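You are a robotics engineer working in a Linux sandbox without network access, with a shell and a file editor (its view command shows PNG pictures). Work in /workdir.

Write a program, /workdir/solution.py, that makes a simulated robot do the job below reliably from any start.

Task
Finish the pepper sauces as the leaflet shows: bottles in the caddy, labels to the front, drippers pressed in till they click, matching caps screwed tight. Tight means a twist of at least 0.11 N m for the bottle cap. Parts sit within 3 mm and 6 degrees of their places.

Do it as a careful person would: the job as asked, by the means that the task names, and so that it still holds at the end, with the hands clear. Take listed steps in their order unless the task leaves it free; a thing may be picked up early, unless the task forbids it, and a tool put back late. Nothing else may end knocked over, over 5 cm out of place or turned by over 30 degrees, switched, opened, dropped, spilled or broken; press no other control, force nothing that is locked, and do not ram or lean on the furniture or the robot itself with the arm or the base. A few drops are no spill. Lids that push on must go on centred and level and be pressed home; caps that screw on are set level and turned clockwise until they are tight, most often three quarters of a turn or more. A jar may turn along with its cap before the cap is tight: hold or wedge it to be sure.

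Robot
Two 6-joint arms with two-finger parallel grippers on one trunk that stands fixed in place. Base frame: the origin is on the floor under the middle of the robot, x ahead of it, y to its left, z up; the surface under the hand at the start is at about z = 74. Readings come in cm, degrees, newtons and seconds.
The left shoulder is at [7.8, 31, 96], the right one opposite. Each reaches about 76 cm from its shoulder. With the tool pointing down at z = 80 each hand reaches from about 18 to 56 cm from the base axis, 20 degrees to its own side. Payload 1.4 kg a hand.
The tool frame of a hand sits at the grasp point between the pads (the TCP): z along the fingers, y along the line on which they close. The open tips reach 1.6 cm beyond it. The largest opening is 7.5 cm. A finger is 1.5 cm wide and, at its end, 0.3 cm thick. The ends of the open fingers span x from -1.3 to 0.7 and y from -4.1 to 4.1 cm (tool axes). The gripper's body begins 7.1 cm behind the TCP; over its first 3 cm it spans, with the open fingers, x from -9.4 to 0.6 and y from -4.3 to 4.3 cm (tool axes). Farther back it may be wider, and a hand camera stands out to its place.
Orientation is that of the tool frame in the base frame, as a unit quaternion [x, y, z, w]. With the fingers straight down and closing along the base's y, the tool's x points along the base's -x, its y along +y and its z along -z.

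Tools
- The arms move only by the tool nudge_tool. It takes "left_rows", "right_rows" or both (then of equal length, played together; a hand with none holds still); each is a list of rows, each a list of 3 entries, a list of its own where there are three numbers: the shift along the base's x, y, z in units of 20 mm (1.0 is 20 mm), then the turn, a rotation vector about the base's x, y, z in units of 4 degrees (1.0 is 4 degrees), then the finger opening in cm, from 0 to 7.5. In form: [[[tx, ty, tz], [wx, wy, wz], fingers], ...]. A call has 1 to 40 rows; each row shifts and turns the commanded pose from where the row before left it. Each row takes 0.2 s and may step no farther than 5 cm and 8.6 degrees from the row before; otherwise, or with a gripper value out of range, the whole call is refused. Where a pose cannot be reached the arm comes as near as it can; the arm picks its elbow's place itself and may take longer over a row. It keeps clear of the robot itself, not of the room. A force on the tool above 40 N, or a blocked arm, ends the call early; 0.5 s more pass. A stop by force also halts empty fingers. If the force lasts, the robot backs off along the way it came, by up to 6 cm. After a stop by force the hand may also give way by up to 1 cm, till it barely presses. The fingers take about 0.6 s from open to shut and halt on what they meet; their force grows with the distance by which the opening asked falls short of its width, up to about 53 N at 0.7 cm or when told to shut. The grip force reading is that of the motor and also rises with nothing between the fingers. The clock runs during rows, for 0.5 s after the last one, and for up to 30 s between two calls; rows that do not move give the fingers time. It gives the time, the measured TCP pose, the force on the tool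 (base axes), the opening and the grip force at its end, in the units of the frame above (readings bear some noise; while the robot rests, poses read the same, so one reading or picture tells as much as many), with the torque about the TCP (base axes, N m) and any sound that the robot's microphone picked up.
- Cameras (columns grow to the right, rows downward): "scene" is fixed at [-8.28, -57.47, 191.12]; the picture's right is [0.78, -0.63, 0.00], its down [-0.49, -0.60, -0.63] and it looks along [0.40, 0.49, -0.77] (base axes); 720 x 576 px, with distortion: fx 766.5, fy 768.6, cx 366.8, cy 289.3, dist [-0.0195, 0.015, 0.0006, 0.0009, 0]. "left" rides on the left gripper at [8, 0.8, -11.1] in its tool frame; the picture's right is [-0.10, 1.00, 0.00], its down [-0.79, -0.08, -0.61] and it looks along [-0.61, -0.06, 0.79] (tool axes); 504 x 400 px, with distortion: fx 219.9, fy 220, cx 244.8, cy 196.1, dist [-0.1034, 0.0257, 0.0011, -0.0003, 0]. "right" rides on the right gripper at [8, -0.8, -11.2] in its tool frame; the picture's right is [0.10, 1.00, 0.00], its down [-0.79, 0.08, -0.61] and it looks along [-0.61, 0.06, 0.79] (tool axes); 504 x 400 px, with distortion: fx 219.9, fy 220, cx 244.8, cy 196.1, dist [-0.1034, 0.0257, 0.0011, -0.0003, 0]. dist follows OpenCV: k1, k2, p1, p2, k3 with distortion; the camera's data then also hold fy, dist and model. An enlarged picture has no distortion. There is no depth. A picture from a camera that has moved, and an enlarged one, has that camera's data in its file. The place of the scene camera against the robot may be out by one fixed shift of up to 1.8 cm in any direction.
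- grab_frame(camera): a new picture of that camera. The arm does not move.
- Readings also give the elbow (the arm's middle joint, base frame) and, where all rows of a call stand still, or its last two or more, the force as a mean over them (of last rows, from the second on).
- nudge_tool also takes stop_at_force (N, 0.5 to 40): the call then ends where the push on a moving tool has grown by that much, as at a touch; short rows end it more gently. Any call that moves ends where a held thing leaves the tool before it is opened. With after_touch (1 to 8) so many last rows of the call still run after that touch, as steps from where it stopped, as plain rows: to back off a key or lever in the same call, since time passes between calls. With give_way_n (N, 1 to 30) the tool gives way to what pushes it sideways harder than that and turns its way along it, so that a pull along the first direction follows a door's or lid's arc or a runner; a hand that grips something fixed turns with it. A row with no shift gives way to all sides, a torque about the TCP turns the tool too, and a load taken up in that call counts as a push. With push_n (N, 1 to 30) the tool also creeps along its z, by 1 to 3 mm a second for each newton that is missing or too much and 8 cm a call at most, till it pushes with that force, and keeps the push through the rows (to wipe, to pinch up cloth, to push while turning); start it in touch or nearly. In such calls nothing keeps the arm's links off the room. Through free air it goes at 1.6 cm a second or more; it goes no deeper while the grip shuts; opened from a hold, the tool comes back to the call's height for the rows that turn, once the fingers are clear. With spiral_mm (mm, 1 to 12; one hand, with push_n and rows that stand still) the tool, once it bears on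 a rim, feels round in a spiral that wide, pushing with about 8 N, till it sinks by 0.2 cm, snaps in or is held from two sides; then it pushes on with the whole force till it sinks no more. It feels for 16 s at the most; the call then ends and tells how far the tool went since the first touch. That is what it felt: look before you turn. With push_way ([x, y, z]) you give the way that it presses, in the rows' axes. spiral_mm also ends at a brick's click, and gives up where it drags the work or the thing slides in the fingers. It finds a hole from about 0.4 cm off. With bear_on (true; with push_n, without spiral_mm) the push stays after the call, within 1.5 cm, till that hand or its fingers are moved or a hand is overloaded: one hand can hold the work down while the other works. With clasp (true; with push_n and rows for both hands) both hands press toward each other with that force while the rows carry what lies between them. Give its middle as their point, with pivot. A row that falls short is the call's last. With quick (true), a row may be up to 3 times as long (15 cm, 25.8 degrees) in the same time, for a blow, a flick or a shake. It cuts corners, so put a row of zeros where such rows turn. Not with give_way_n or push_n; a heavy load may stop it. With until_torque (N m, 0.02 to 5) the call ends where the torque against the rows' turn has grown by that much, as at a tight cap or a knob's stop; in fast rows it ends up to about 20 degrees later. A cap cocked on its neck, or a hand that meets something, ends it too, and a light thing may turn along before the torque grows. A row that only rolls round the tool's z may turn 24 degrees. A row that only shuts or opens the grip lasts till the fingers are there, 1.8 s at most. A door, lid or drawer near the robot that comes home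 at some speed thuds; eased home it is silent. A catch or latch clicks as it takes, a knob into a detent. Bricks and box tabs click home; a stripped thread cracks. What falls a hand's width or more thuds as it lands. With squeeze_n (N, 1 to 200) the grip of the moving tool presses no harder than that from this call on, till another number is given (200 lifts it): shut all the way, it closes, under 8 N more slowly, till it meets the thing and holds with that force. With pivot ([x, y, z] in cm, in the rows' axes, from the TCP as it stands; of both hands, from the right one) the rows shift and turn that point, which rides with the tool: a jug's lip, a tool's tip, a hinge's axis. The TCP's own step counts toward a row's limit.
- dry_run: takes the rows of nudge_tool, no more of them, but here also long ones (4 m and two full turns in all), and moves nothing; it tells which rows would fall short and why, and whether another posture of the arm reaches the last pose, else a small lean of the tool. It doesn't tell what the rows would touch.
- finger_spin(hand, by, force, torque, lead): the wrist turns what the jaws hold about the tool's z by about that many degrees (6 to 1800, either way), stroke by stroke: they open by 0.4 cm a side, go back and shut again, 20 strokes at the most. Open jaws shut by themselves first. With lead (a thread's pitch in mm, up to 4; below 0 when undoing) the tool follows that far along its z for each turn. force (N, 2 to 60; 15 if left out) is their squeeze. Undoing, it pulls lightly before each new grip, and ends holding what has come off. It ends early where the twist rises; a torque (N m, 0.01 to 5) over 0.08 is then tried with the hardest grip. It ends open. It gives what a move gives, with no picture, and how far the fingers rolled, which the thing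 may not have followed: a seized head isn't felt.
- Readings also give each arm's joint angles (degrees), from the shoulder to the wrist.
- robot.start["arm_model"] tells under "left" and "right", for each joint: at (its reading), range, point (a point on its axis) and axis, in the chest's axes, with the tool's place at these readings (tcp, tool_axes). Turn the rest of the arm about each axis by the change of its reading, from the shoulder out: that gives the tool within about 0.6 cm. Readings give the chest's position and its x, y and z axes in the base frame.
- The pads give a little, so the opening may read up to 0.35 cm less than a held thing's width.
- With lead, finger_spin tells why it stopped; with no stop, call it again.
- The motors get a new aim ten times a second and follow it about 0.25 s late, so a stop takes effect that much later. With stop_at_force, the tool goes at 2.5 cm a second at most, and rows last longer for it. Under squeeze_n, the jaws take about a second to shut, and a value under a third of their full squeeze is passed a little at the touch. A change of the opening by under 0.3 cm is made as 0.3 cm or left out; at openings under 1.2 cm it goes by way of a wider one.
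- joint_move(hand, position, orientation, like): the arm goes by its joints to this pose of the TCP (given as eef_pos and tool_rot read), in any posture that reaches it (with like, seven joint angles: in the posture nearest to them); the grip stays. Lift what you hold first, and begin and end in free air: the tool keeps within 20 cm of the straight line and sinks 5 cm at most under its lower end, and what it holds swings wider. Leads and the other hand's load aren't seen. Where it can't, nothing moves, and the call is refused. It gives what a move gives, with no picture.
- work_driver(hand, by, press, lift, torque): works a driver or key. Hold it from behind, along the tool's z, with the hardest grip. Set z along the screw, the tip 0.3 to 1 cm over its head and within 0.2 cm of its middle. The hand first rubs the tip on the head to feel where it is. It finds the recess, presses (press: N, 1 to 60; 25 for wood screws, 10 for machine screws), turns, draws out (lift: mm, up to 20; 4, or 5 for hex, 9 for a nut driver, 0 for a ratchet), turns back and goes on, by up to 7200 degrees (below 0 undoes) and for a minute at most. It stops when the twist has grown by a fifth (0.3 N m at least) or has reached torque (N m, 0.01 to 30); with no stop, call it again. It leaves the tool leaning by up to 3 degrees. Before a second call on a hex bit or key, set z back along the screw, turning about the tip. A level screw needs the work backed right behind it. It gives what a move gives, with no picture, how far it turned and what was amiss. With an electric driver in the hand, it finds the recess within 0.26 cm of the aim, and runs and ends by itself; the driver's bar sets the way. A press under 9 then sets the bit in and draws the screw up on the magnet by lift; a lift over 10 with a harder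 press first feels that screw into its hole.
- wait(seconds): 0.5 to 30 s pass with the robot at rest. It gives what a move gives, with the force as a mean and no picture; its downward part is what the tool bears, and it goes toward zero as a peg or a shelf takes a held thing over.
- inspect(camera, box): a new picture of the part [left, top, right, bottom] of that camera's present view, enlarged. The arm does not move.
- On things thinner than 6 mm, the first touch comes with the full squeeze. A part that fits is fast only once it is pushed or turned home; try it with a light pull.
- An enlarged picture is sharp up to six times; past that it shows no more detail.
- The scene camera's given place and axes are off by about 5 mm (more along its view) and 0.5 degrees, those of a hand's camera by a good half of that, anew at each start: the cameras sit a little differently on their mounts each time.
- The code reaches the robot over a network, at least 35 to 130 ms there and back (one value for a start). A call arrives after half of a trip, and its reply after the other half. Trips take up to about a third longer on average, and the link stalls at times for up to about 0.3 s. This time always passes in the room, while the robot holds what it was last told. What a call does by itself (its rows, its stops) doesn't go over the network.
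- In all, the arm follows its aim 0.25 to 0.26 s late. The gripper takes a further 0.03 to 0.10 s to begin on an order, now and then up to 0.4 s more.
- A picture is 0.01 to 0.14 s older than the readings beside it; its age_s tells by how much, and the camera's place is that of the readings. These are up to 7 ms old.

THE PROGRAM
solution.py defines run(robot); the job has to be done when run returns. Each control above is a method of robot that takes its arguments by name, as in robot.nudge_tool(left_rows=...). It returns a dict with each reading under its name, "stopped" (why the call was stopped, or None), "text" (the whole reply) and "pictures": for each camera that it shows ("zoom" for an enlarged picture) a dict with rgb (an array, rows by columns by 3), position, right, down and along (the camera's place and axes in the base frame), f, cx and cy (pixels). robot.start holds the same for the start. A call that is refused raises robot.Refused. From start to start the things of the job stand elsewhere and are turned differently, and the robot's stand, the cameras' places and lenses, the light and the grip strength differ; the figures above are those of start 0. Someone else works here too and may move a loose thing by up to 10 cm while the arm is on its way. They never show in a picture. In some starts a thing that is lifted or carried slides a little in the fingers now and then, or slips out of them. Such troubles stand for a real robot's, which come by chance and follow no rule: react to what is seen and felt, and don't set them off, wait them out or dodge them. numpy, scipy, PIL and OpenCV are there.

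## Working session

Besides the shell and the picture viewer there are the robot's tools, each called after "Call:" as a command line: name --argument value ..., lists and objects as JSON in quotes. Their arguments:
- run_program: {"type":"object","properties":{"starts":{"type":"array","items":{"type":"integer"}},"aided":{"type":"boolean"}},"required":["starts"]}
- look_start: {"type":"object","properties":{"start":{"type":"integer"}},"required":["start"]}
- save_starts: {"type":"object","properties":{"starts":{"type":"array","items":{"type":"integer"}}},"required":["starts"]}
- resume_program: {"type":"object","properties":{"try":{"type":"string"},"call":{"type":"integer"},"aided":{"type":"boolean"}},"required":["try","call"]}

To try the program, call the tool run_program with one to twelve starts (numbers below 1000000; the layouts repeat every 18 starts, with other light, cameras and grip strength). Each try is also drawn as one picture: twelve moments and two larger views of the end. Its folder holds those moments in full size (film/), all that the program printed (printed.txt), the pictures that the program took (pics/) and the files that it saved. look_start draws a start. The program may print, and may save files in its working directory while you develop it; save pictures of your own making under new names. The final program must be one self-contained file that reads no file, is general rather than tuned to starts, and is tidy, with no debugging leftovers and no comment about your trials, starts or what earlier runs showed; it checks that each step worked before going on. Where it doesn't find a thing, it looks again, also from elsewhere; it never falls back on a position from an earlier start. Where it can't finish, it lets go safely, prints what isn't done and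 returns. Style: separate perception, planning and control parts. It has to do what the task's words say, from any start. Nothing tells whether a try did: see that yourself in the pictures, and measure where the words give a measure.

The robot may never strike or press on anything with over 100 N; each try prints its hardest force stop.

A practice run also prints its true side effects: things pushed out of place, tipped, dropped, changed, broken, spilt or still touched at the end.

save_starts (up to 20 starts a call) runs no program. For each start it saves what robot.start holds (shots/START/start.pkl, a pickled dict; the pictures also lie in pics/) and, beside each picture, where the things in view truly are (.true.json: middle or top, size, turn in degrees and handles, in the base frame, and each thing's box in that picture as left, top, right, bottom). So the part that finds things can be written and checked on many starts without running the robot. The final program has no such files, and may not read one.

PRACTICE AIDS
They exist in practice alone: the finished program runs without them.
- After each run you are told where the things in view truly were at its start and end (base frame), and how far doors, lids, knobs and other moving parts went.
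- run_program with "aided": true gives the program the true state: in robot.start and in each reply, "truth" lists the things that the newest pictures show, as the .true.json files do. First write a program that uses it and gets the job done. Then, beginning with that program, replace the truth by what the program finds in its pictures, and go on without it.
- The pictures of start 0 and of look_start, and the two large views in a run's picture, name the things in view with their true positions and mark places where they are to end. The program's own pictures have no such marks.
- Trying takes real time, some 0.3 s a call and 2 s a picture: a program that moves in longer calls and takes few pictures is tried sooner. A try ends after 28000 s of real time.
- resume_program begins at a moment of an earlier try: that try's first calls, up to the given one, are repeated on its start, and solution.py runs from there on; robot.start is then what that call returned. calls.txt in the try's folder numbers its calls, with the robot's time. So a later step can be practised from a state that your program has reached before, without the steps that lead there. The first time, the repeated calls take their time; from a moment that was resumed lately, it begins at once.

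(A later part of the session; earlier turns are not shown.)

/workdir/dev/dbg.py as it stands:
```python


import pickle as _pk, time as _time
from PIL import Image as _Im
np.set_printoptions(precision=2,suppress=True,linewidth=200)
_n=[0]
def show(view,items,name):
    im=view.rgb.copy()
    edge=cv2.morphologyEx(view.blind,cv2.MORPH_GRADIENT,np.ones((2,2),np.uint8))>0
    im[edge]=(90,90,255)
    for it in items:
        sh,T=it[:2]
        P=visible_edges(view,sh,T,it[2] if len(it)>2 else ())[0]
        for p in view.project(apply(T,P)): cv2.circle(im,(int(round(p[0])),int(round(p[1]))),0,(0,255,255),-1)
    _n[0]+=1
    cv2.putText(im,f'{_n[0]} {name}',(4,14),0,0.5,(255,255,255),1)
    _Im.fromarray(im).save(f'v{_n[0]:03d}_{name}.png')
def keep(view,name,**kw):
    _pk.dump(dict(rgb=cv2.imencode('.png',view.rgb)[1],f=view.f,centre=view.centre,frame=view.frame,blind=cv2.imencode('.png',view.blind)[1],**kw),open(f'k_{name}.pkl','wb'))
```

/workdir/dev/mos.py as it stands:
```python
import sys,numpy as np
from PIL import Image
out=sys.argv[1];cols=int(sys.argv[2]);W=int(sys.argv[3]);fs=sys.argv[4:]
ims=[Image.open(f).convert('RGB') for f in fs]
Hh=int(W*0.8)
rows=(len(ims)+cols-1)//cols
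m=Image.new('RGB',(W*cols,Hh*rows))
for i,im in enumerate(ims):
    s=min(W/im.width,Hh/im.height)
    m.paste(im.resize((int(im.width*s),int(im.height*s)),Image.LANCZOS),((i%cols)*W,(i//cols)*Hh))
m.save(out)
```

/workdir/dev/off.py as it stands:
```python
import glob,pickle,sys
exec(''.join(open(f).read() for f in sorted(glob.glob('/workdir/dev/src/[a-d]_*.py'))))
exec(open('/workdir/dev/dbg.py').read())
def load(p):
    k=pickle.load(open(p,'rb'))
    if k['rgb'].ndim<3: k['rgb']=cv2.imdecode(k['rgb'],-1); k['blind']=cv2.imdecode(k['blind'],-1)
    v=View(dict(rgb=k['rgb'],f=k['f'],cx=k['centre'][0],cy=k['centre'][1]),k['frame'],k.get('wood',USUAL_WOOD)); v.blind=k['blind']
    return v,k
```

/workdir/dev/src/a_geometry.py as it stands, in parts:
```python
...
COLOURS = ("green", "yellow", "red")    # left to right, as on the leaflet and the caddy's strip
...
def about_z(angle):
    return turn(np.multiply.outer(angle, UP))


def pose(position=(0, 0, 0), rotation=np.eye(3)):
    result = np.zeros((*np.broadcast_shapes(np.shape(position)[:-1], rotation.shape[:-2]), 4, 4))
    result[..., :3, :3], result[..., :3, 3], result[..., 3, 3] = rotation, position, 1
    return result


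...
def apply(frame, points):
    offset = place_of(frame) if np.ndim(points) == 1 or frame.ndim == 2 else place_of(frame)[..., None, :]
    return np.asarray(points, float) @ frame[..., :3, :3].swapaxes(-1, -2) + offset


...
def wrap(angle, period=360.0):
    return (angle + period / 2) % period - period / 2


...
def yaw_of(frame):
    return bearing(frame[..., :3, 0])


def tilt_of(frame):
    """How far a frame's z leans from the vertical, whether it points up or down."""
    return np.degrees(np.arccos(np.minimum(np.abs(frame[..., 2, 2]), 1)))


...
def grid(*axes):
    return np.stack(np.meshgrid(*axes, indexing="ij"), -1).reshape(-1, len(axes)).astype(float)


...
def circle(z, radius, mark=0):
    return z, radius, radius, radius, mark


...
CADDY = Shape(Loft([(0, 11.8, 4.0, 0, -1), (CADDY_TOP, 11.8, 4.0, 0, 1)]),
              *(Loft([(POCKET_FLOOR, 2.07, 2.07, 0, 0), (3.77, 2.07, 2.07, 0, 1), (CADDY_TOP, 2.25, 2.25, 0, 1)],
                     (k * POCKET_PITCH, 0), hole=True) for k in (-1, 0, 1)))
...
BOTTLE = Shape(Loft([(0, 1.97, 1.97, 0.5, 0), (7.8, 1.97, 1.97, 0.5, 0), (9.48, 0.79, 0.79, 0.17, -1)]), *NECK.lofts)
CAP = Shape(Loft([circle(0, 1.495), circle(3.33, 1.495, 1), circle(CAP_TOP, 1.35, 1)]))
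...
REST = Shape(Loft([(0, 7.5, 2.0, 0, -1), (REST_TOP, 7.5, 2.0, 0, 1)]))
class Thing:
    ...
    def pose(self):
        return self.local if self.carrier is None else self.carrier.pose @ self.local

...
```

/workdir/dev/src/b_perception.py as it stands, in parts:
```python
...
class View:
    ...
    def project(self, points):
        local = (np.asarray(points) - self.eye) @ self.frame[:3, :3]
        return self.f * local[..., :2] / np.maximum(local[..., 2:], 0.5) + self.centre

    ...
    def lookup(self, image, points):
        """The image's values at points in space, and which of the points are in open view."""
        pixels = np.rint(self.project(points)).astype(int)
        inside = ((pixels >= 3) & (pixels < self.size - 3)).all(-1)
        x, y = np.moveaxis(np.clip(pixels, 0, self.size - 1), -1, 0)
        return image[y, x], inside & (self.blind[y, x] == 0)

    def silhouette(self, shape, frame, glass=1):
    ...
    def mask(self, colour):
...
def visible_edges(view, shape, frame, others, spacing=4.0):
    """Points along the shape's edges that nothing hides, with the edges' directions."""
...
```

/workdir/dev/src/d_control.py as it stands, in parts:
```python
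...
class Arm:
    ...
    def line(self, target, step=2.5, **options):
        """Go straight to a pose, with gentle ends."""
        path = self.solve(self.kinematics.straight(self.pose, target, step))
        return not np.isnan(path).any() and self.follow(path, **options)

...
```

```bash
cd /workdir/dev; cat > an8.py <<'E'
exec(open('/workdir/dev/off.py').read())
NM={'caddy':'sauce caddy','dripper rest':'dripper rest','bottle':'pepper sauce bottle','cap':'bottle cap'}
for d in sys.argv[1:]:
    k=pickle.load(open(d+'/survey.pkl','rb')); print(d)
    n=0
    for i,o in enumerate(k['out']):
        nm=NM.get(o['name']) or NM[o['name'].split()[-1]]
        c=[t for t in k['truth'] if t['name']==nm]; t=min(c,key=lambda t:norm(np.array(t['centre'][:2])-o['T'][:2,3]))
        e=o['T'][:3,3]-[*t['centre'][:2],74]
        ok=norm(e)<5; acc=o['score']>.55 and o['share']>.7 and o['wood']>.5
        n+=ok and acc
        if (ok and not acc) or (not ok and o['score']>.4 and o['share']>.55) or (acc and 'cap' not in nm and abs(wrap(yaw_of(o['T'])-t['yaw'],90))>6):
          print(i,'%-14s %-6s sc %.2f sh %.2f n %3d w %.2f'%(o['name'],o['view'],o['score'],o['share'],o['count'],o['wood']),'OK ' if ok else 'XXX',e.round(1),'yaw %.0f'%wrap(yaw_of(o['T'])-t['yaw'],90) if 'cap' not in nm else '','tilt %.0f'%tilt_of(o['T']))
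    print('good',n)
E
python3 an8.py ../runs/022_start*; cd ..; python3 dev/mos.py /tmp/m.png 3 500 runs/022_start22/v00[1-6]*.png
```

```text
../runs/022_start19
2 dripper rest   left0  sc 0.60 sh 0.55 n  38 w 0.80 XXX [14.6 30.3  0.4] yaw 25 tilt 1
18 dripper rest   left1  sc 0.52 sh 0.64 n  55 w 1.00 XXX [15.4 29.3  0.1] yaw 23 tilt 3
19 green bottle   left1  sc 0.52 sh 0.64 n 108 w 0.91 OK  [ 1.5 -0.8  0.4] yaw 33 tilt 1
34 dripper rest   left2  sc 0.44 sh 0.55 n  63 w 0.18 XXX [41.3 50.1  0.1] yaw -22 tilt 3
35 dripper rest   left2  sc 0.62 sh 0.86 n  63 w 0.88 XXX [15.3 30.   0.3] yaw 21 tilt 1
36 green bottle   left2  sc 0.62 sh 0.69 n 120 w 1.00 OK  [ 0.5 -0.2  0.1] yaw 9 tilt 0
47 caddy          right0 sc 0.66 sh 0.55 n 120 w 1.00 OK  [-2.9 -3.1 -0.8] yaw -6 tilt 4
51 green bottle   right0 sc 0.80 sh 0.52 n  64 w 0.00 OK  [ 4.6  0.3 -0.1] yaw 35 tilt 6
52 yellow bottle  right0 sc 0.87 sh 0.60 n 117 w 1.00 OK  [-2.1 -3.5 -0.5] yaw 13 tilt 7
53 red bottle     right0 sc 0.85 sh 0.66 n 113 w 0.99 OK  [-1.5 -1.9 -1.1] yaw -13 tilt 1
60 yellow cap     right0 sc 0.68 sh 0.71 n  82 w 0.71 XXX [-20.1  45.1   0.1]  tilt 1
64 red cap        right0 sc 0.64 sh 0.61 n  63 w 1.00 XXX [-17.9  31.9   0.2]  tilt 2
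68 green bottle   right1 sc 0.70 sh 0.73 n 104 w 0.00 OK  [ 0.8  2.6 -0.2] yaw 12 tilt 4
good 37
../runs/022_start22
2 dripper rest   left0  sc 0.75 sh 0.76 n  39 w 1.00 XXX [ 2.5 32.3 -0.3] yaw -12 tilt 3
3 green bottle   left0  sc 0.46 sh 0.66 n  77 w 0.91 OK  [ 0.9 -1.3  0.3] yaw -3 tilt 1
5 yellow bottle  left0  sc 0.69 sh 0.59 n 111 w 0.66 OK  [ 0.6 -0.8 -0.8] yaw 2 tilt 2
7 red bottle     left0  sc 0.65 sh 0.69 n 128 w 0.97 OK  [ 0.1 -1.  -0.4] yaw -1 tilt 3
9 green cap      left0  sc 0.57 sh 0.58 n  80 w 0.39 XXX [19.5 54.4  0.2]  tilt 1
10 green cap      left0  sc 0.49 sh 0.62 n  94 w 0.32 XXX [ 4.1 35.2 -0.5]  tilt 2
11 green cap      left0  sc 0.96 sh 0.63 n  80 w 0.00 XXX [26.9 61.   0.4]  tilt 0
12 green cap      left0  sc 0.42 sh 0.56 n  78 w 0.00 XXX [17.3 40.4 -0.6]  tilt 1
15 yellow cap     left0  sc 0.49 sh 0.59 n  95 w 0.31 XXX [-12.4  45.    0.4]  tilt 1
16 yellow cap     left0  sc 0.44 sh 0.57 n  33 w 0.52 XXX [ 2.7 39.5  0.3]  tilt 2
19 red cap        left0  sc 0.57 sh 0.55 n  86 w 0.53 XXX [-1.2 26.4  0.5]  tilt 3
21 caddy          left1  sc 0.51 sh 0.61 n 175 w 0.00 XXX [29.3 20.8 -0.3] yaw 10 tilt 5
25 green bottle   left1  sc 0.54 sh 0.46 n  80 w 0.95 OK  [ 2.6 -0.1  0.1] yaw -5 tilt 0
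26 green bottle   left1  sc 0.41 sh 0.59 n  44 w 1.00 XXX [ -1.4 -43.2   0.2] yaw 3 tilt 1
29 red bottle     left1  sc 0.72 sh 0.54 n  90 w 0.87 OK  [ 1.5 -0.8 -0.2] yaw -11 tilt 3
39 red cap        left1  sc 0.50 sh 0.56 n  77 w 0.00 XXX [21.  34.   0.1]  tilt 0
40 red cap        left1  sc 0.59 sh 0.60 n  62 w 0.14 XXX [17.7 49.9 -0. ]  tilt 2
41 caddy          left2  sc 0.70 sh 0.66 n 125 w 1.00 OK  [-0.8  4.6  0.4] yaw -4 tilt 2
42 caddy          left2  sc 0.51 sh 0.64 n 225 w 0.20 XXX [29.6 19.2 -0.8] yaw 8 tilt 4
45 dripper rest   left2  sc 0.57 sh 0.65 n  15 w 1.00 XXX [ 6.  32.9  0. ] yaw 12 tilt 1
46 green bottle   left2  sc 0.44 sh 0.57 n  96 w 0.96 OK  [ 0.6 -0.2  0.1] yaw -1 tilt 2
48 red bottle     left2  sc 0.60 sh 0.67 n 108 w 0.93 OK  [ 0.2 -0.2 -1.4] yaw -3 tilt 4
50 green cap      left2  sc 0.42 sh 0.66 n  94 w 0.19 XXX [ 4.2 36.5 -0.5]  tilt 2
51 green cap      left2  sc 0.95 sh 0.67 n  80 w 0.00 XXX [29.4 62.6  0.1]  tilt 1
52 green cap      left2  sc 0.45 sh 0.55 n  81 w 0.00 XXX [16.6 40.8 -0.3]  tilt 2
58 red cap        left2  sc 0.41 sh 0.55 n  79 w 0.00 XXX [17.7 32.9 -0.2]  tilt 2
60 red cap        left2  sc 0.53 sh 0.65 n  90 w 0.40 XXX [-1.3 28.2  0.7]  tilt 3
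64 dripper rest   right0 sc 0.93 sh 0.84 n  27 w 1.00 XXX [ 4.1 23.5 -0. ] yaw -12 tilt 0
84 dripper rest   right1 sc 0.43 sh 0.61 n  69 w 0.00 XXX [36.5 61.3  0.5] yaw -18 tilt 4
86 green bottle   right1 sc 0.44 sh 0.79 n 128 w 0.97 OK  [ 3.  -0.3  0.1] yaw 19 tilt 2
102 caddy          right2 sc 0.78 sh 0.61 n  95 w 1.00 OK  [ 1.6 -2.4 -0.6] yaw -4 tilt 3
104 dripper rest   right2 sc 0.42 sh 0.65 n  53 w 0.00 XXX [37.  64.6 -0.1] yaw -17 tilt 3
105 dripper rest   right2 sc 0.93 sh 0.72 n  28 w 1.00 XXX [ 8.2 24.4  0.2] yaw -9 tilt 1
118 red cap        right2 sc 0.41 sh 0.59 n  77 w 0.00 XXX [21.7 42.1 -0.5]  tilt 3
good 22
../runs/022_start25
0 caddy          left0  sc 0.82 sh 0.68 n 235 w 1.00 OK  [-3.2  1.4 -0.1] yaw 1 tilt 4
5 yellow bottle  left0  sc 0.89 sh 0.54 n  92 w 1.00 OK  [-1.6 -0.2 -1.2] yaw 0 tilt 3
6 red bottle     left0  sc 0.71 sh 0.64 n 117 w 1.00 OK  [-0.9 -0.3 -1.5] yaw 2 tilt 5
7 green cap      left0  sc 0.91 sh 0.70 n  55 w 1.00 OK  [-3.4  3.7  0. ]  tilt 3
13 yellow cap     left0  sc 0.50 sh 0.60 n  97 w 0.71 XXX [-5.8 46.8  0.2]  tilt 0
19 caddy          left1  sc 0.63 sh 0.61 n 203 w 1.00 OK  [-2.3 -1.3 -0.3] yaw -1 tilt 2
20 caddy          left1  sc 0.58 sh 0.59 n 189 w 0.40 XXX [26.6 23.9 -0.5] yaw -10 tilt 4
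22 dripper rest   left1  sc 0.48 sh 0.56 n  35 w 0.14 XXX [29.3 49.2 -0.4] yaw -18 tilt 1
23 green bottle   left1  sc 0.62 sh 0.63 n 109 w 0.72 OK  [ 2.6  0.8 -0.4] yaw 12 tilt 1
30 green cap      left1  sc 0.48 sh 0.55 n  79 w 0.36 XXX [ 3.2 41.3 -0.6]  tilt 1
41 dripper rest   left2  sc 0.78 sh 0.80 n  49 w 1.00 XXX [ 3.8 18.1 -0.3] yaw 15 tilt 1
42 green bottle   left2  sc 0.52 sh 0.68 n  86 w 0.66 OK  [ 2.  -0.5  0.2] yaw 2 tilt 1
57 dripper rest   right0 sc 0.89 sh 0.65 n  47 w 1.00 XXX [ 5.7 17.7 -0.2] yaw 15 tilt 0
58 green bottle   right0 sc 0.68 sh 0.94 n 180 w 1.00 OK  [ 4.3 -2.1 -0.3] yaw -7 tilt 1
60 yellow bottle  right0 sc 0.84 sh 0.76 n 110 w 1.00 XXX [ 5.2 -2.2 -0.1] yaw -12 tilt 3
69 caddy          right1 sc 0.71 sh 0.65 n 169 w 0.83 OK  [2.6 0.5 0.4] yaw -4 tilt 3
72 dripper rest   right1 sc 0.74 sh 0.76 n  55 w 1.00 XXX [ 4.9 18.9 -0.3] yaw 15 tilt 1
73 green bottle   right1 sc 0.73 sh 0.63 n 112 w 0.98 OK  [4.6 1.4 0.3] yaw -24 tilt 2
84 caddy          right2 sc 0.68 sh 0.59 n 163 w 0.75 OK  [3.  0.6 0.3] yaw -1 tilt 4
87 dripper rest   right2 sc 0.78 sh 0.64 n  49 w 1.00 XXX [ 5.2 19.9  0.2] yaw 17 tilt 1
90 yellow bottle  right2 sc 0.80 sh 0.70 n 102 w 1.00 OK  [ 2.3 -0.1  0.1] yaw -9 tilt 1
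95 green cap      right2 sc 0.44 sh 0.83 n 101 w 0.00 XXX [11.9 57.4  0.8]  tilt 1
good 31
../runs/022_start26
1 dripper rest   left0  sc 0.46 sh 0.58 n  30 w 1.00 OK  [ 2.9  3.8 -0.3] yaw 5 tilt 1
3 yellow bottle  left0  sc 0.88 sh 0.72 n 126 w 0.96 OK  [ 1.8  1.4 -1.3] yaw 8 tilt 4
14 dripper rest   left1  sc 0.40 sh 0.71 n  96 w 0.00 XXX [42.5 41.6 -0.3] yaw -16 tilt 4
17 dripper rest   left1  sc 0.55 sh 0.82 n  37 w 1.00 XXX [12.3 32.2  0.4] yaw -16 tilt 1
18 green bottle   left1  sc 0.53 sh 0.72 n 130 w 0.99 OK  [ 1.6 -1.5 -0.3] yaw -2 tilt 2
22 red bottle     left1  sc 0.54 sh 0.54 n  95 w 1.00 OK  [ 0.3 -1.   0.3] yaw -12 tilt 1
37 green bottle   left2  sc 0.45 sh 0.57 n  93 w 0.98 OK  [ 2.3 -0.9 -0.7] yaw -3 tilt 2
51 green bottle   right0 sc 0.81 sh 0.88 n 146 w 1.00 OK  [ 3.5 -0.8 -0.3] yaw -9 tilt 1
66 green bottle   right1 sc 0.72 sh 0.87 n 159 w 1.00 OK  [ 1.2  3.  -0.2] yaw -12 tilt 4
80 dripper rest   right2 sc 0.45 sh 0.57 n  48 w 0.00 XXX [39.8 64.2 -0.2] yaw -37 tilt 2
82 green bottle   right2 sc 0.83 sh 0.87 n 135 w 1.00 OK  [ 0.2  1.2 -0.3] yaw 18 tilt 1
88 yellow cap     right2 sc 0.83 sh 0.68 n  49 w 1.00 XXX [ 0.  57.4 -0. ]  tilt 0
good 38
../runs/022_start31
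0 caddy          left0  sc 0.53 sh 0.58 n 239 w 0.88 XXX [ 5.  -0.7  1. ] yaw -2 tilt 2
3 dripper rest   left0  sc 0.55 sh 0.57 n  27 w 1.00 XXX [ 7.8 -0.8 -0.3] yaw 20 tilt 0
5 green bottle   left0  sc 0.00 sh 0.43 n  27 w 0.67 OK  [ 2.  -1.7 -0.1] yaw -34 tilt 1
7 yellow bottle  left0  sc 0.85 sh 0.68 n 116 w 1.00 XXX [5.1 0.5 0.5] yaw 2 tilt 3
9 red bottle     left0  sc 0.64 sh 0.58 n 109 w 1.00 OK  [ 2.4  0.4 -0.2] yaw -12 tilt 2
11 green cap      left0  sc 0.50 sh 0.57 n  91 w 0.42 XXX [-3.2 31.2 -0.4]  tilt 2
13 yellow cap     left0  sc 0.58 sh 0.67 n 107 w 0.55 XXX [-5.7 32.7 -0.4]  tilt 0
14 yellow cap     left0  sc 0.91 sh 0.59 n  82 w 1.00 OK  [ 4.2 -0.6  1. ]  tilt 2
18 red cap        left0  sc 0.68 sh 0.61 n  66 w 0.00 XXX [12.5 39.1  0.1]  tilt 1
20 caddy          left1  sc 0.50 sh 0.65 n 239 w 0.60 OK  [ 2.1 -3.6  0.5] yaw -0 tilt 7
21 caddy          left1  sc 0.59 sh 0.68 n 177 w 0.00 XXX [27.4 20.  -1. ] yaw 10 tilt 2
25 dripper rest   left1  sc 0.47 sh 0.80 n  87 w 0.27 XXX [10.  17.   0.2] yaw -3 tilt 3
30 yellow bottle  left1  sc 0.59 sh 0.52 n  93 w 0.68 OK  [ 1.  -2.5 -0.2] yaw 15 tilt 2
34 green cap      left1  sc 0.49 sh 0.57 n  90 w 0.49 XXX [-4.5 30.8 -0.2]  tilt 1
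35 green cap      left1  sc 0.49 sh 0.59 n  80 w 0.01 XXX [ 8.7 30.9 -0.2]  tilt 1
45 dripper rest   left2  sc 0.49 sh 0.64 n  85 w 0.14 XXX [30.3 41.2 -0.7] yaw -4 tilt 1
49 green bottle   left2  sc 0.44 sh 0.56 n  95 w 0.58 OK  [ 2.5 -1.7 -0.3] yaw 26 tilt 1
52 yellow bottle  left2  sc 0.83 sh 0.73 n 110 w 0.99 OK  [ 1.4 -0.   0.6] yaw 21 tilt 1
55 red bottle     left2  sc 0.59 sh 0.67 n 114 w 1.00 OK  [0.1 0.9 0.6] yaw -12 tilt 3
58 green cap      left2  sc 0.45 sh 0.57 n  87 w 0.47 XXX [-5.4 28.3  0.3]  tilt 1
63 yellow cap     left2  sc 0.54 sh 0.65 n  74 w 0.00 XXX [11.  24.5 -0.1]  tilt 2
65 red cap        left2  sc 0.60 sh 0.57 n  74 w 0.04 XXX [11.3 37.2 -0.3]  tilt 4
67 red cap        left2  sc 0.47 sh 0.60 n  98 w 0.91 XXX [-24.9  34.1  -0. ]  tilt 1
85 dripper rest   right1 sc 0.42 sh 0.58 n  59 w 0.17 XXX [28.9 64.2 -0.3] yaw -17 tilt 2
110 dripper rest   right2 sc 0.82 sh 0.82 n  40 w 1.00 XXX [ 2.6 27.3  0.1] yaw -5 tilt 1
good 30
../runs/022_start33
5 dripper rest   left0  sc 0.43 sh 0.65 n  51 w 0.00 XXX [30. 53.  0.] yaw -9 tilt 3
6 dripper rest   left0  sc 0.80 sh 0.62 n  46 w 1.00 XXX [ 2.  25.1 -0. ] yaw -9 tilt 1
7 green bottle   left0  sc 0.55 sh 0.27 n  46 w 0.77 OK  [ 3.1 -2.1 -0.4] yaw -1 tilt 4
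29 dripper rest   left1  sc 0.88 sh 0.74 n  49 w 1.00 XXX [ 3.4 24.4  0.2] yaw -5 tilt 1
30 green bottle   left1  sc 0.56 sh 0.28 n  48 w 0.67 OK  [2.5 0.7 0.4] yaw -13 tilt 0
52 green bottle   left2  sc 0.42 sh 0.93 n 160 w 1.00 OK  [ 0.4  0.5 -0.4] yaw -4 tilt 2
69 caddy          right0 sc 0.72 sh 0.70 n 207 w 1.00 OK  [-0.3 -2.7 -0.9] yaw 2 tilt 2
88 dripper rest   right1 sc 0.45 sh 0.63 n  66 w 0.00 XXX [27.1 59.8 -0.5] yaw 4 tilt 1
89 dripper rest   right1 sc 0.57 sh 0.78 n  42 w 1.00 XXX [ 1.4 20.8 -0. ] yaw 5 tilt 0
103 caddy          right2 sc 0.71 sh 0.76 n 161 w 1.00 OK  [ 0.2 -1.5  0.1] yaw 10 tilt 6
104 caddy          right2 sc 0.55 sh 0.56 n  84 w 1.00 XXX [ -9.7 -26.3  -1.2] yaw 5 tilt 0
105 caddy          right2 sc 0.67 sh 0.62 n 119 w 0.00 XXX [21.2 26.4 -0.5] yaw 25 tilt 1
108 dripper rest   right2 sc 0.56 sh 0.77 n  50 w 1.00 XXX [ 9.3 16.  -0.2] yaw 2 tilt 1
good 34
```

View /tmp/m.png

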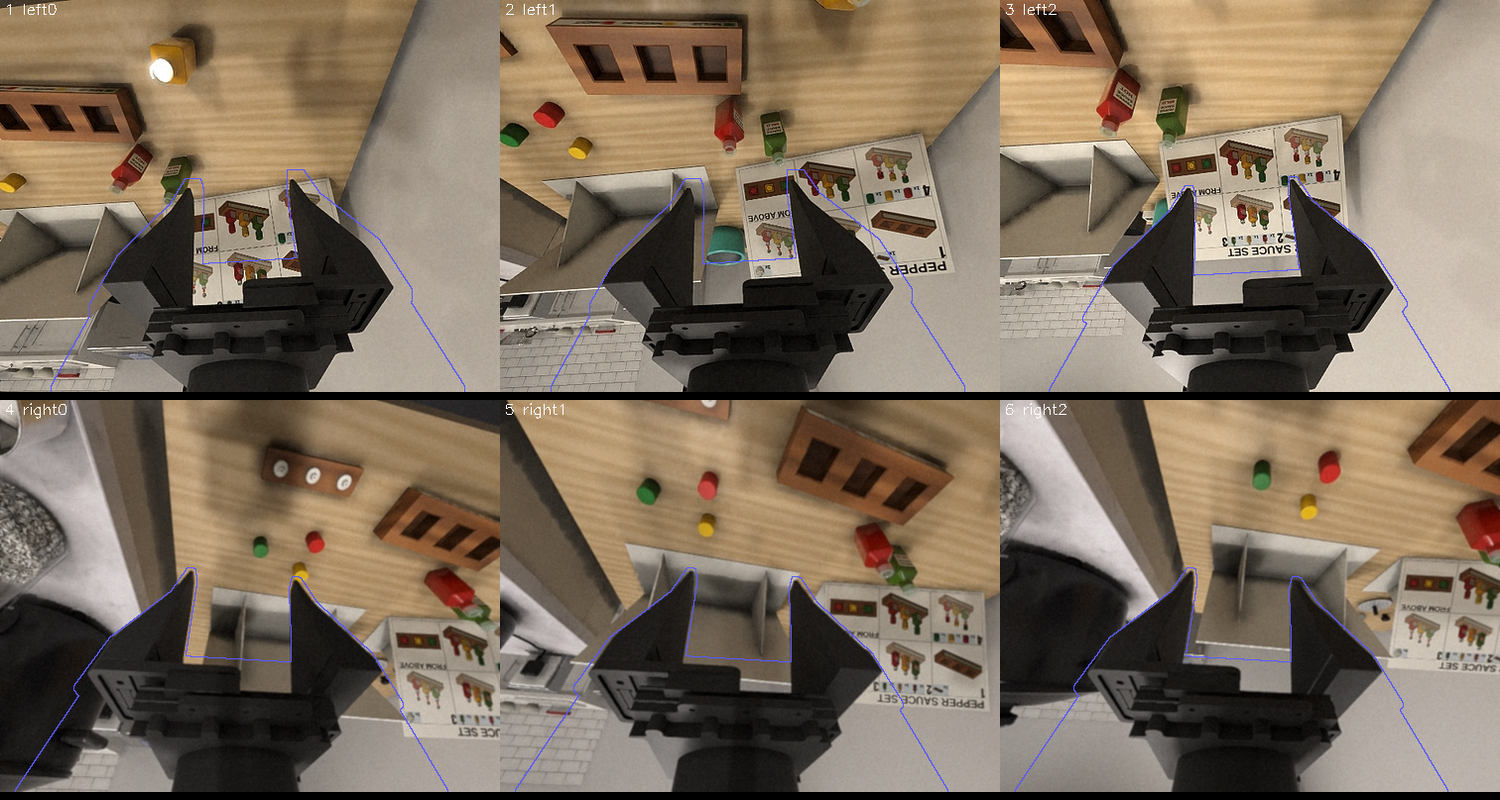

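```bash
cd /workdir/dev; cat > an9.py <<'E'
exec(open('/workdir/dev/off.py').read())
from PIL import Image
tiles=[]
for a in sys.argv[1:]:
    s,i=a.split(':'); d=glob.glob(f'/workdir/runs/022_start{s}')[0]
    o=pickle.load(open(d+'/survey.pkl','rb'))['out'][int(i)]; v,k=load(d+f'/k_c{i}.pkl')
    col=o['name'].split()[0]; col=col if col in COLOURS else 'brown'
    sh={'caddy':CADDY,'rest':REST,'bottle':BOTTLE,'cap':CAP}[o['name'].split()[-1]]
    im=v.rgb.copy()
    for p in v.project(apply(o['T'],visible_edges(v,sh,o['T'],())[0])): cv2.circle(im,(int(round(p[0])),int(round(p[1]))),0,(0,255,255),-1)
    m=np.dstack([v.mask(col)*255,v.mask('white')*160,v.blind*120]).astype(np.uint8)
    x,y,w,h=cv2.boundingRect(v.silhouette(sh,o['T'])); r=max(w,h)*.65
    M=np.array([[1,0,-(x+w/2-r)],[0,1,-(y+h/2-r)]])*250/(2*r)
    tiles.append(np.vstack([cv2.warpAffine(q,M,(250,250)) for q in (im,m)]))
    ins=cv2.erode(v.silhouette(sh,o['T'],glass=0),np.ones((9,9)))>0
    print(a,v.rgb.shape,round(v.f),k['wood'],np.percentile(v.tint[ins],[20,50,80],axis=0).T.round(2).tolist())
Image.fromarray(np.hstack(tiles)).save('/tmp/m.png')
E
python3 an9.py 22:46 22:5 22:48 33:52 33:7 31:49
```

```text
22:46 (396, 504, 3) 583 [0.18 0.32 5.06] [[-0.36, -0.2, -0.05], [0.01, 0.37, 0.51], [-1.2, -0.89, -0.57]]
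22:5 (396, 504, 3) 507 [0.18 0.32 5.06] [[0.14, 0.17, 0.19], [0.4, 0.6, 1.11], [-0.79, -0.64, -0.51]]
22:48 (396, 504, 3) 496 [0.18 0.32 5.06] [[0.07, 0.71, 0.91], [-0.08, 0.01, 0.1], [-1.39, -0.95, -0.43]]
33:52 (396, 504, 3) 457 [0.17 0.31 4.96] [[-0.41, -0.16, -0.05], [0.15, 0.43, 0.82], [-1.12, -0.94, -0.49]]
33:7 (396, 504, 3) 672 [0.17 0.31 4.96] [[-0.44, -0.25, -0.04], [-0.02, 0.39, 1.11], [-1.11, -0.68, 0.12]]
31:49 (396, 504, 3) 687 [0.13 0.23 5.08] [[-0.35, -0.2, -0.08], [0.0, 0.46, 0.74], [-1.39, -1.11, -0.59]]
```

View /tmp/m.png

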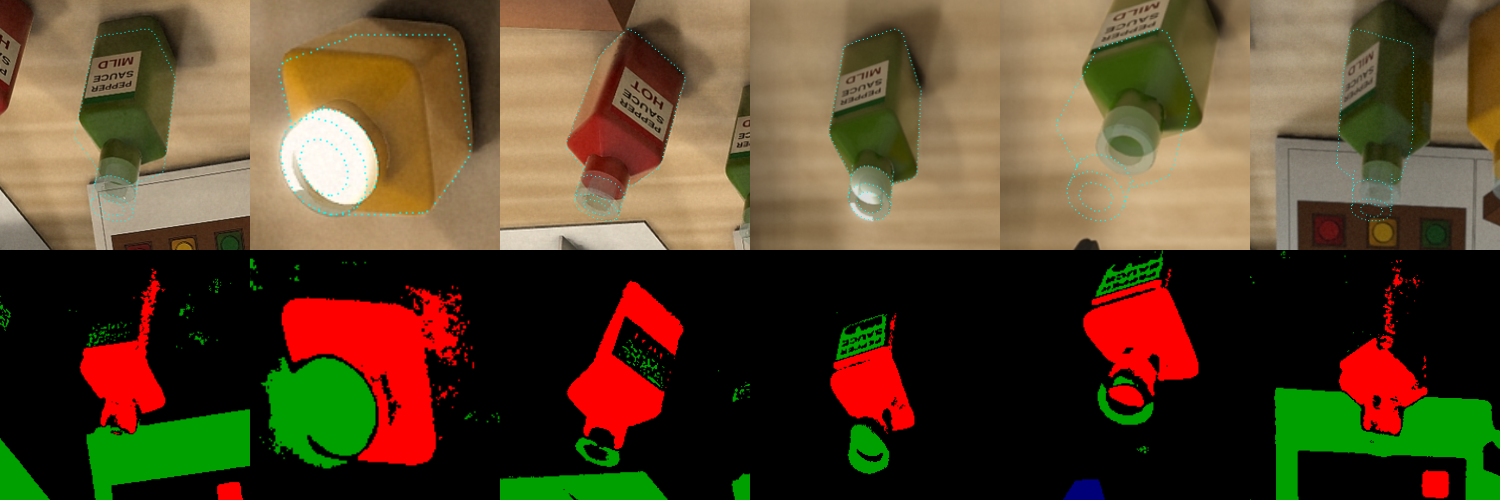

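```bash
cd /workdir/dev; cat > an10.py <<'E'
exec(open('/workdir/dev/off.py').read())
from PIL import Image
NM={'caddy':'sauce caddy','rest':'dripper rest','bottle':'pepper sauce bottle','cap':'bottle cap'}
SH={'caddy':CADDY,'rest':REST,'bottle':BOTTLE,'cap':CAP}
D={}
rng=np.random.default_rng(0)
def add(n,x):
    if len(x): D.setdefault(n,[]).append(x[rng.integers(len(x),size=150)])
good=[]
for d in glob.glob('/workdir/runs/022_start*'):
    k=pickle.load(open(d+'/survey.pkl','rb'))
    for i,o in enumerate(k['out']):
        kind=o['name'].split()[-1]
        t=min([t for t in k['truth'] if t['name']==NM[kind]],key=lambda t:norm(np.array(t['centre'][:2])-o['T'][:2,3]))
        if norm(o['T'][:2,3]-t['centre'][:2])>3 or o['share']<.8: continue
        v,_=load(d+f'/k_c{i}.pkl'); T=o['T']; sh=SH[kind]
        if kind!='cap':
            per=90 if kind=='bottle' else 180
            T=T@pose(rotation=about_z(np.round(wrap(t['yaw']-yaw_of(T))/per)*per))
        good.append((d,i,kind,o['name'],T))
        sil=v.silhouette(sh,T,glass=0); ins=(cv2.erode(sil,np.ones((7,7)))>0)&(v.blind==0)
        if kind in('bottle','caddy'):
            P=grid([-1.6,1.6],[-2],[3.6,7.8]) if kind=='bottle' else grid([-11.4,11.4],[-4],[1.2,3.7])
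            lab=np.zeros_like(sil)
            if (v.eye-apply(T,P[0]))@T[:3,1]<0: cv2.fillConvexPoly(lab,cv2.convexHull(np.int32(v.project(apply(T,P)))),1)
            add('label '+o['name'],v.tint[(cv2.erode(lab,np.ones((7,7)))>0)&ins]); ins&=cv2.dilate(lab,np.ones((5,5)))==0
        add(o['name'],v.tint[ins])
        ring=sh.lofts[0].rings[0]; ring=np.linspace(ring,np.roll(ring,1,0),6).reshape(-1,3)
        R=np.vstack([ring*(1+m/np.abs(ring).max(0).clip(.1)) for m in (.5,1,1.5)])
        x,seen=v.lookup(v.tint,apply(T,R)); add('wood',x[seen&(v.lookup(cv2.dilate(v.silhouette(sh,T),np.ones((7,7))),apply(T,R))[0]==0)])
pickle.dump(good,open('/tmp/good.pkl','wb'))
D={n:np.vstack(x) for n,x in D.items()}; pickle.dump(D,open('/tmp/D.pkl','wb'))
C={'green bottle':(0,160,0),'green cap':(0,200,200),'yellow bottle':(230,170,0),'yellow cap':(255,120,0),'red bottle':(255,0,0),'red cap':(255,0,200),'caddy':(110,50,0),'dripper rest':(110,50,0),'wood':(0,0,255)}
ims=[]
for names,yy in ((C,1),(C,2),([n for n in D if n.startswith('label')],1)):
    im=np.full((500,500,3),255,np.uint8)
    X=lambda a:np.int32((a+.9)*230); Y=(lambda b:np.int32(500-(b+.4)*230)) if yy==1 else (lambda l:np.int32(500-(l+2)*180))
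    for g in np.arange(-2,2,.2):
        cv2.line(im,(int(X(g)),0),(int(X(g)),500),(200,)*3 if abs(g)>.01 else (0,0,0)); cv2.line(im,(0,int(Y(g))),(500,int(Y(g))),(200,)*3 if abs(g)>.01 else (0,0,0))
    pts=[(X(x[0]),Y(x[yy]),C[n.replace('label ','')]) for n in names for x in D[n][rng.integers(len(D[n]),size=3000)]]
    for j in rng.permutation(len(pts)):
        x,y,c=pts[j]
        if 0<=x<500 and 0<=y<500: im[y,x]=c
    ims.append(im)
Image.fromarray(np.hstack(ims)).save('/tmp/m.png')
E
python3 an10.py
```

```text
(no output)
```

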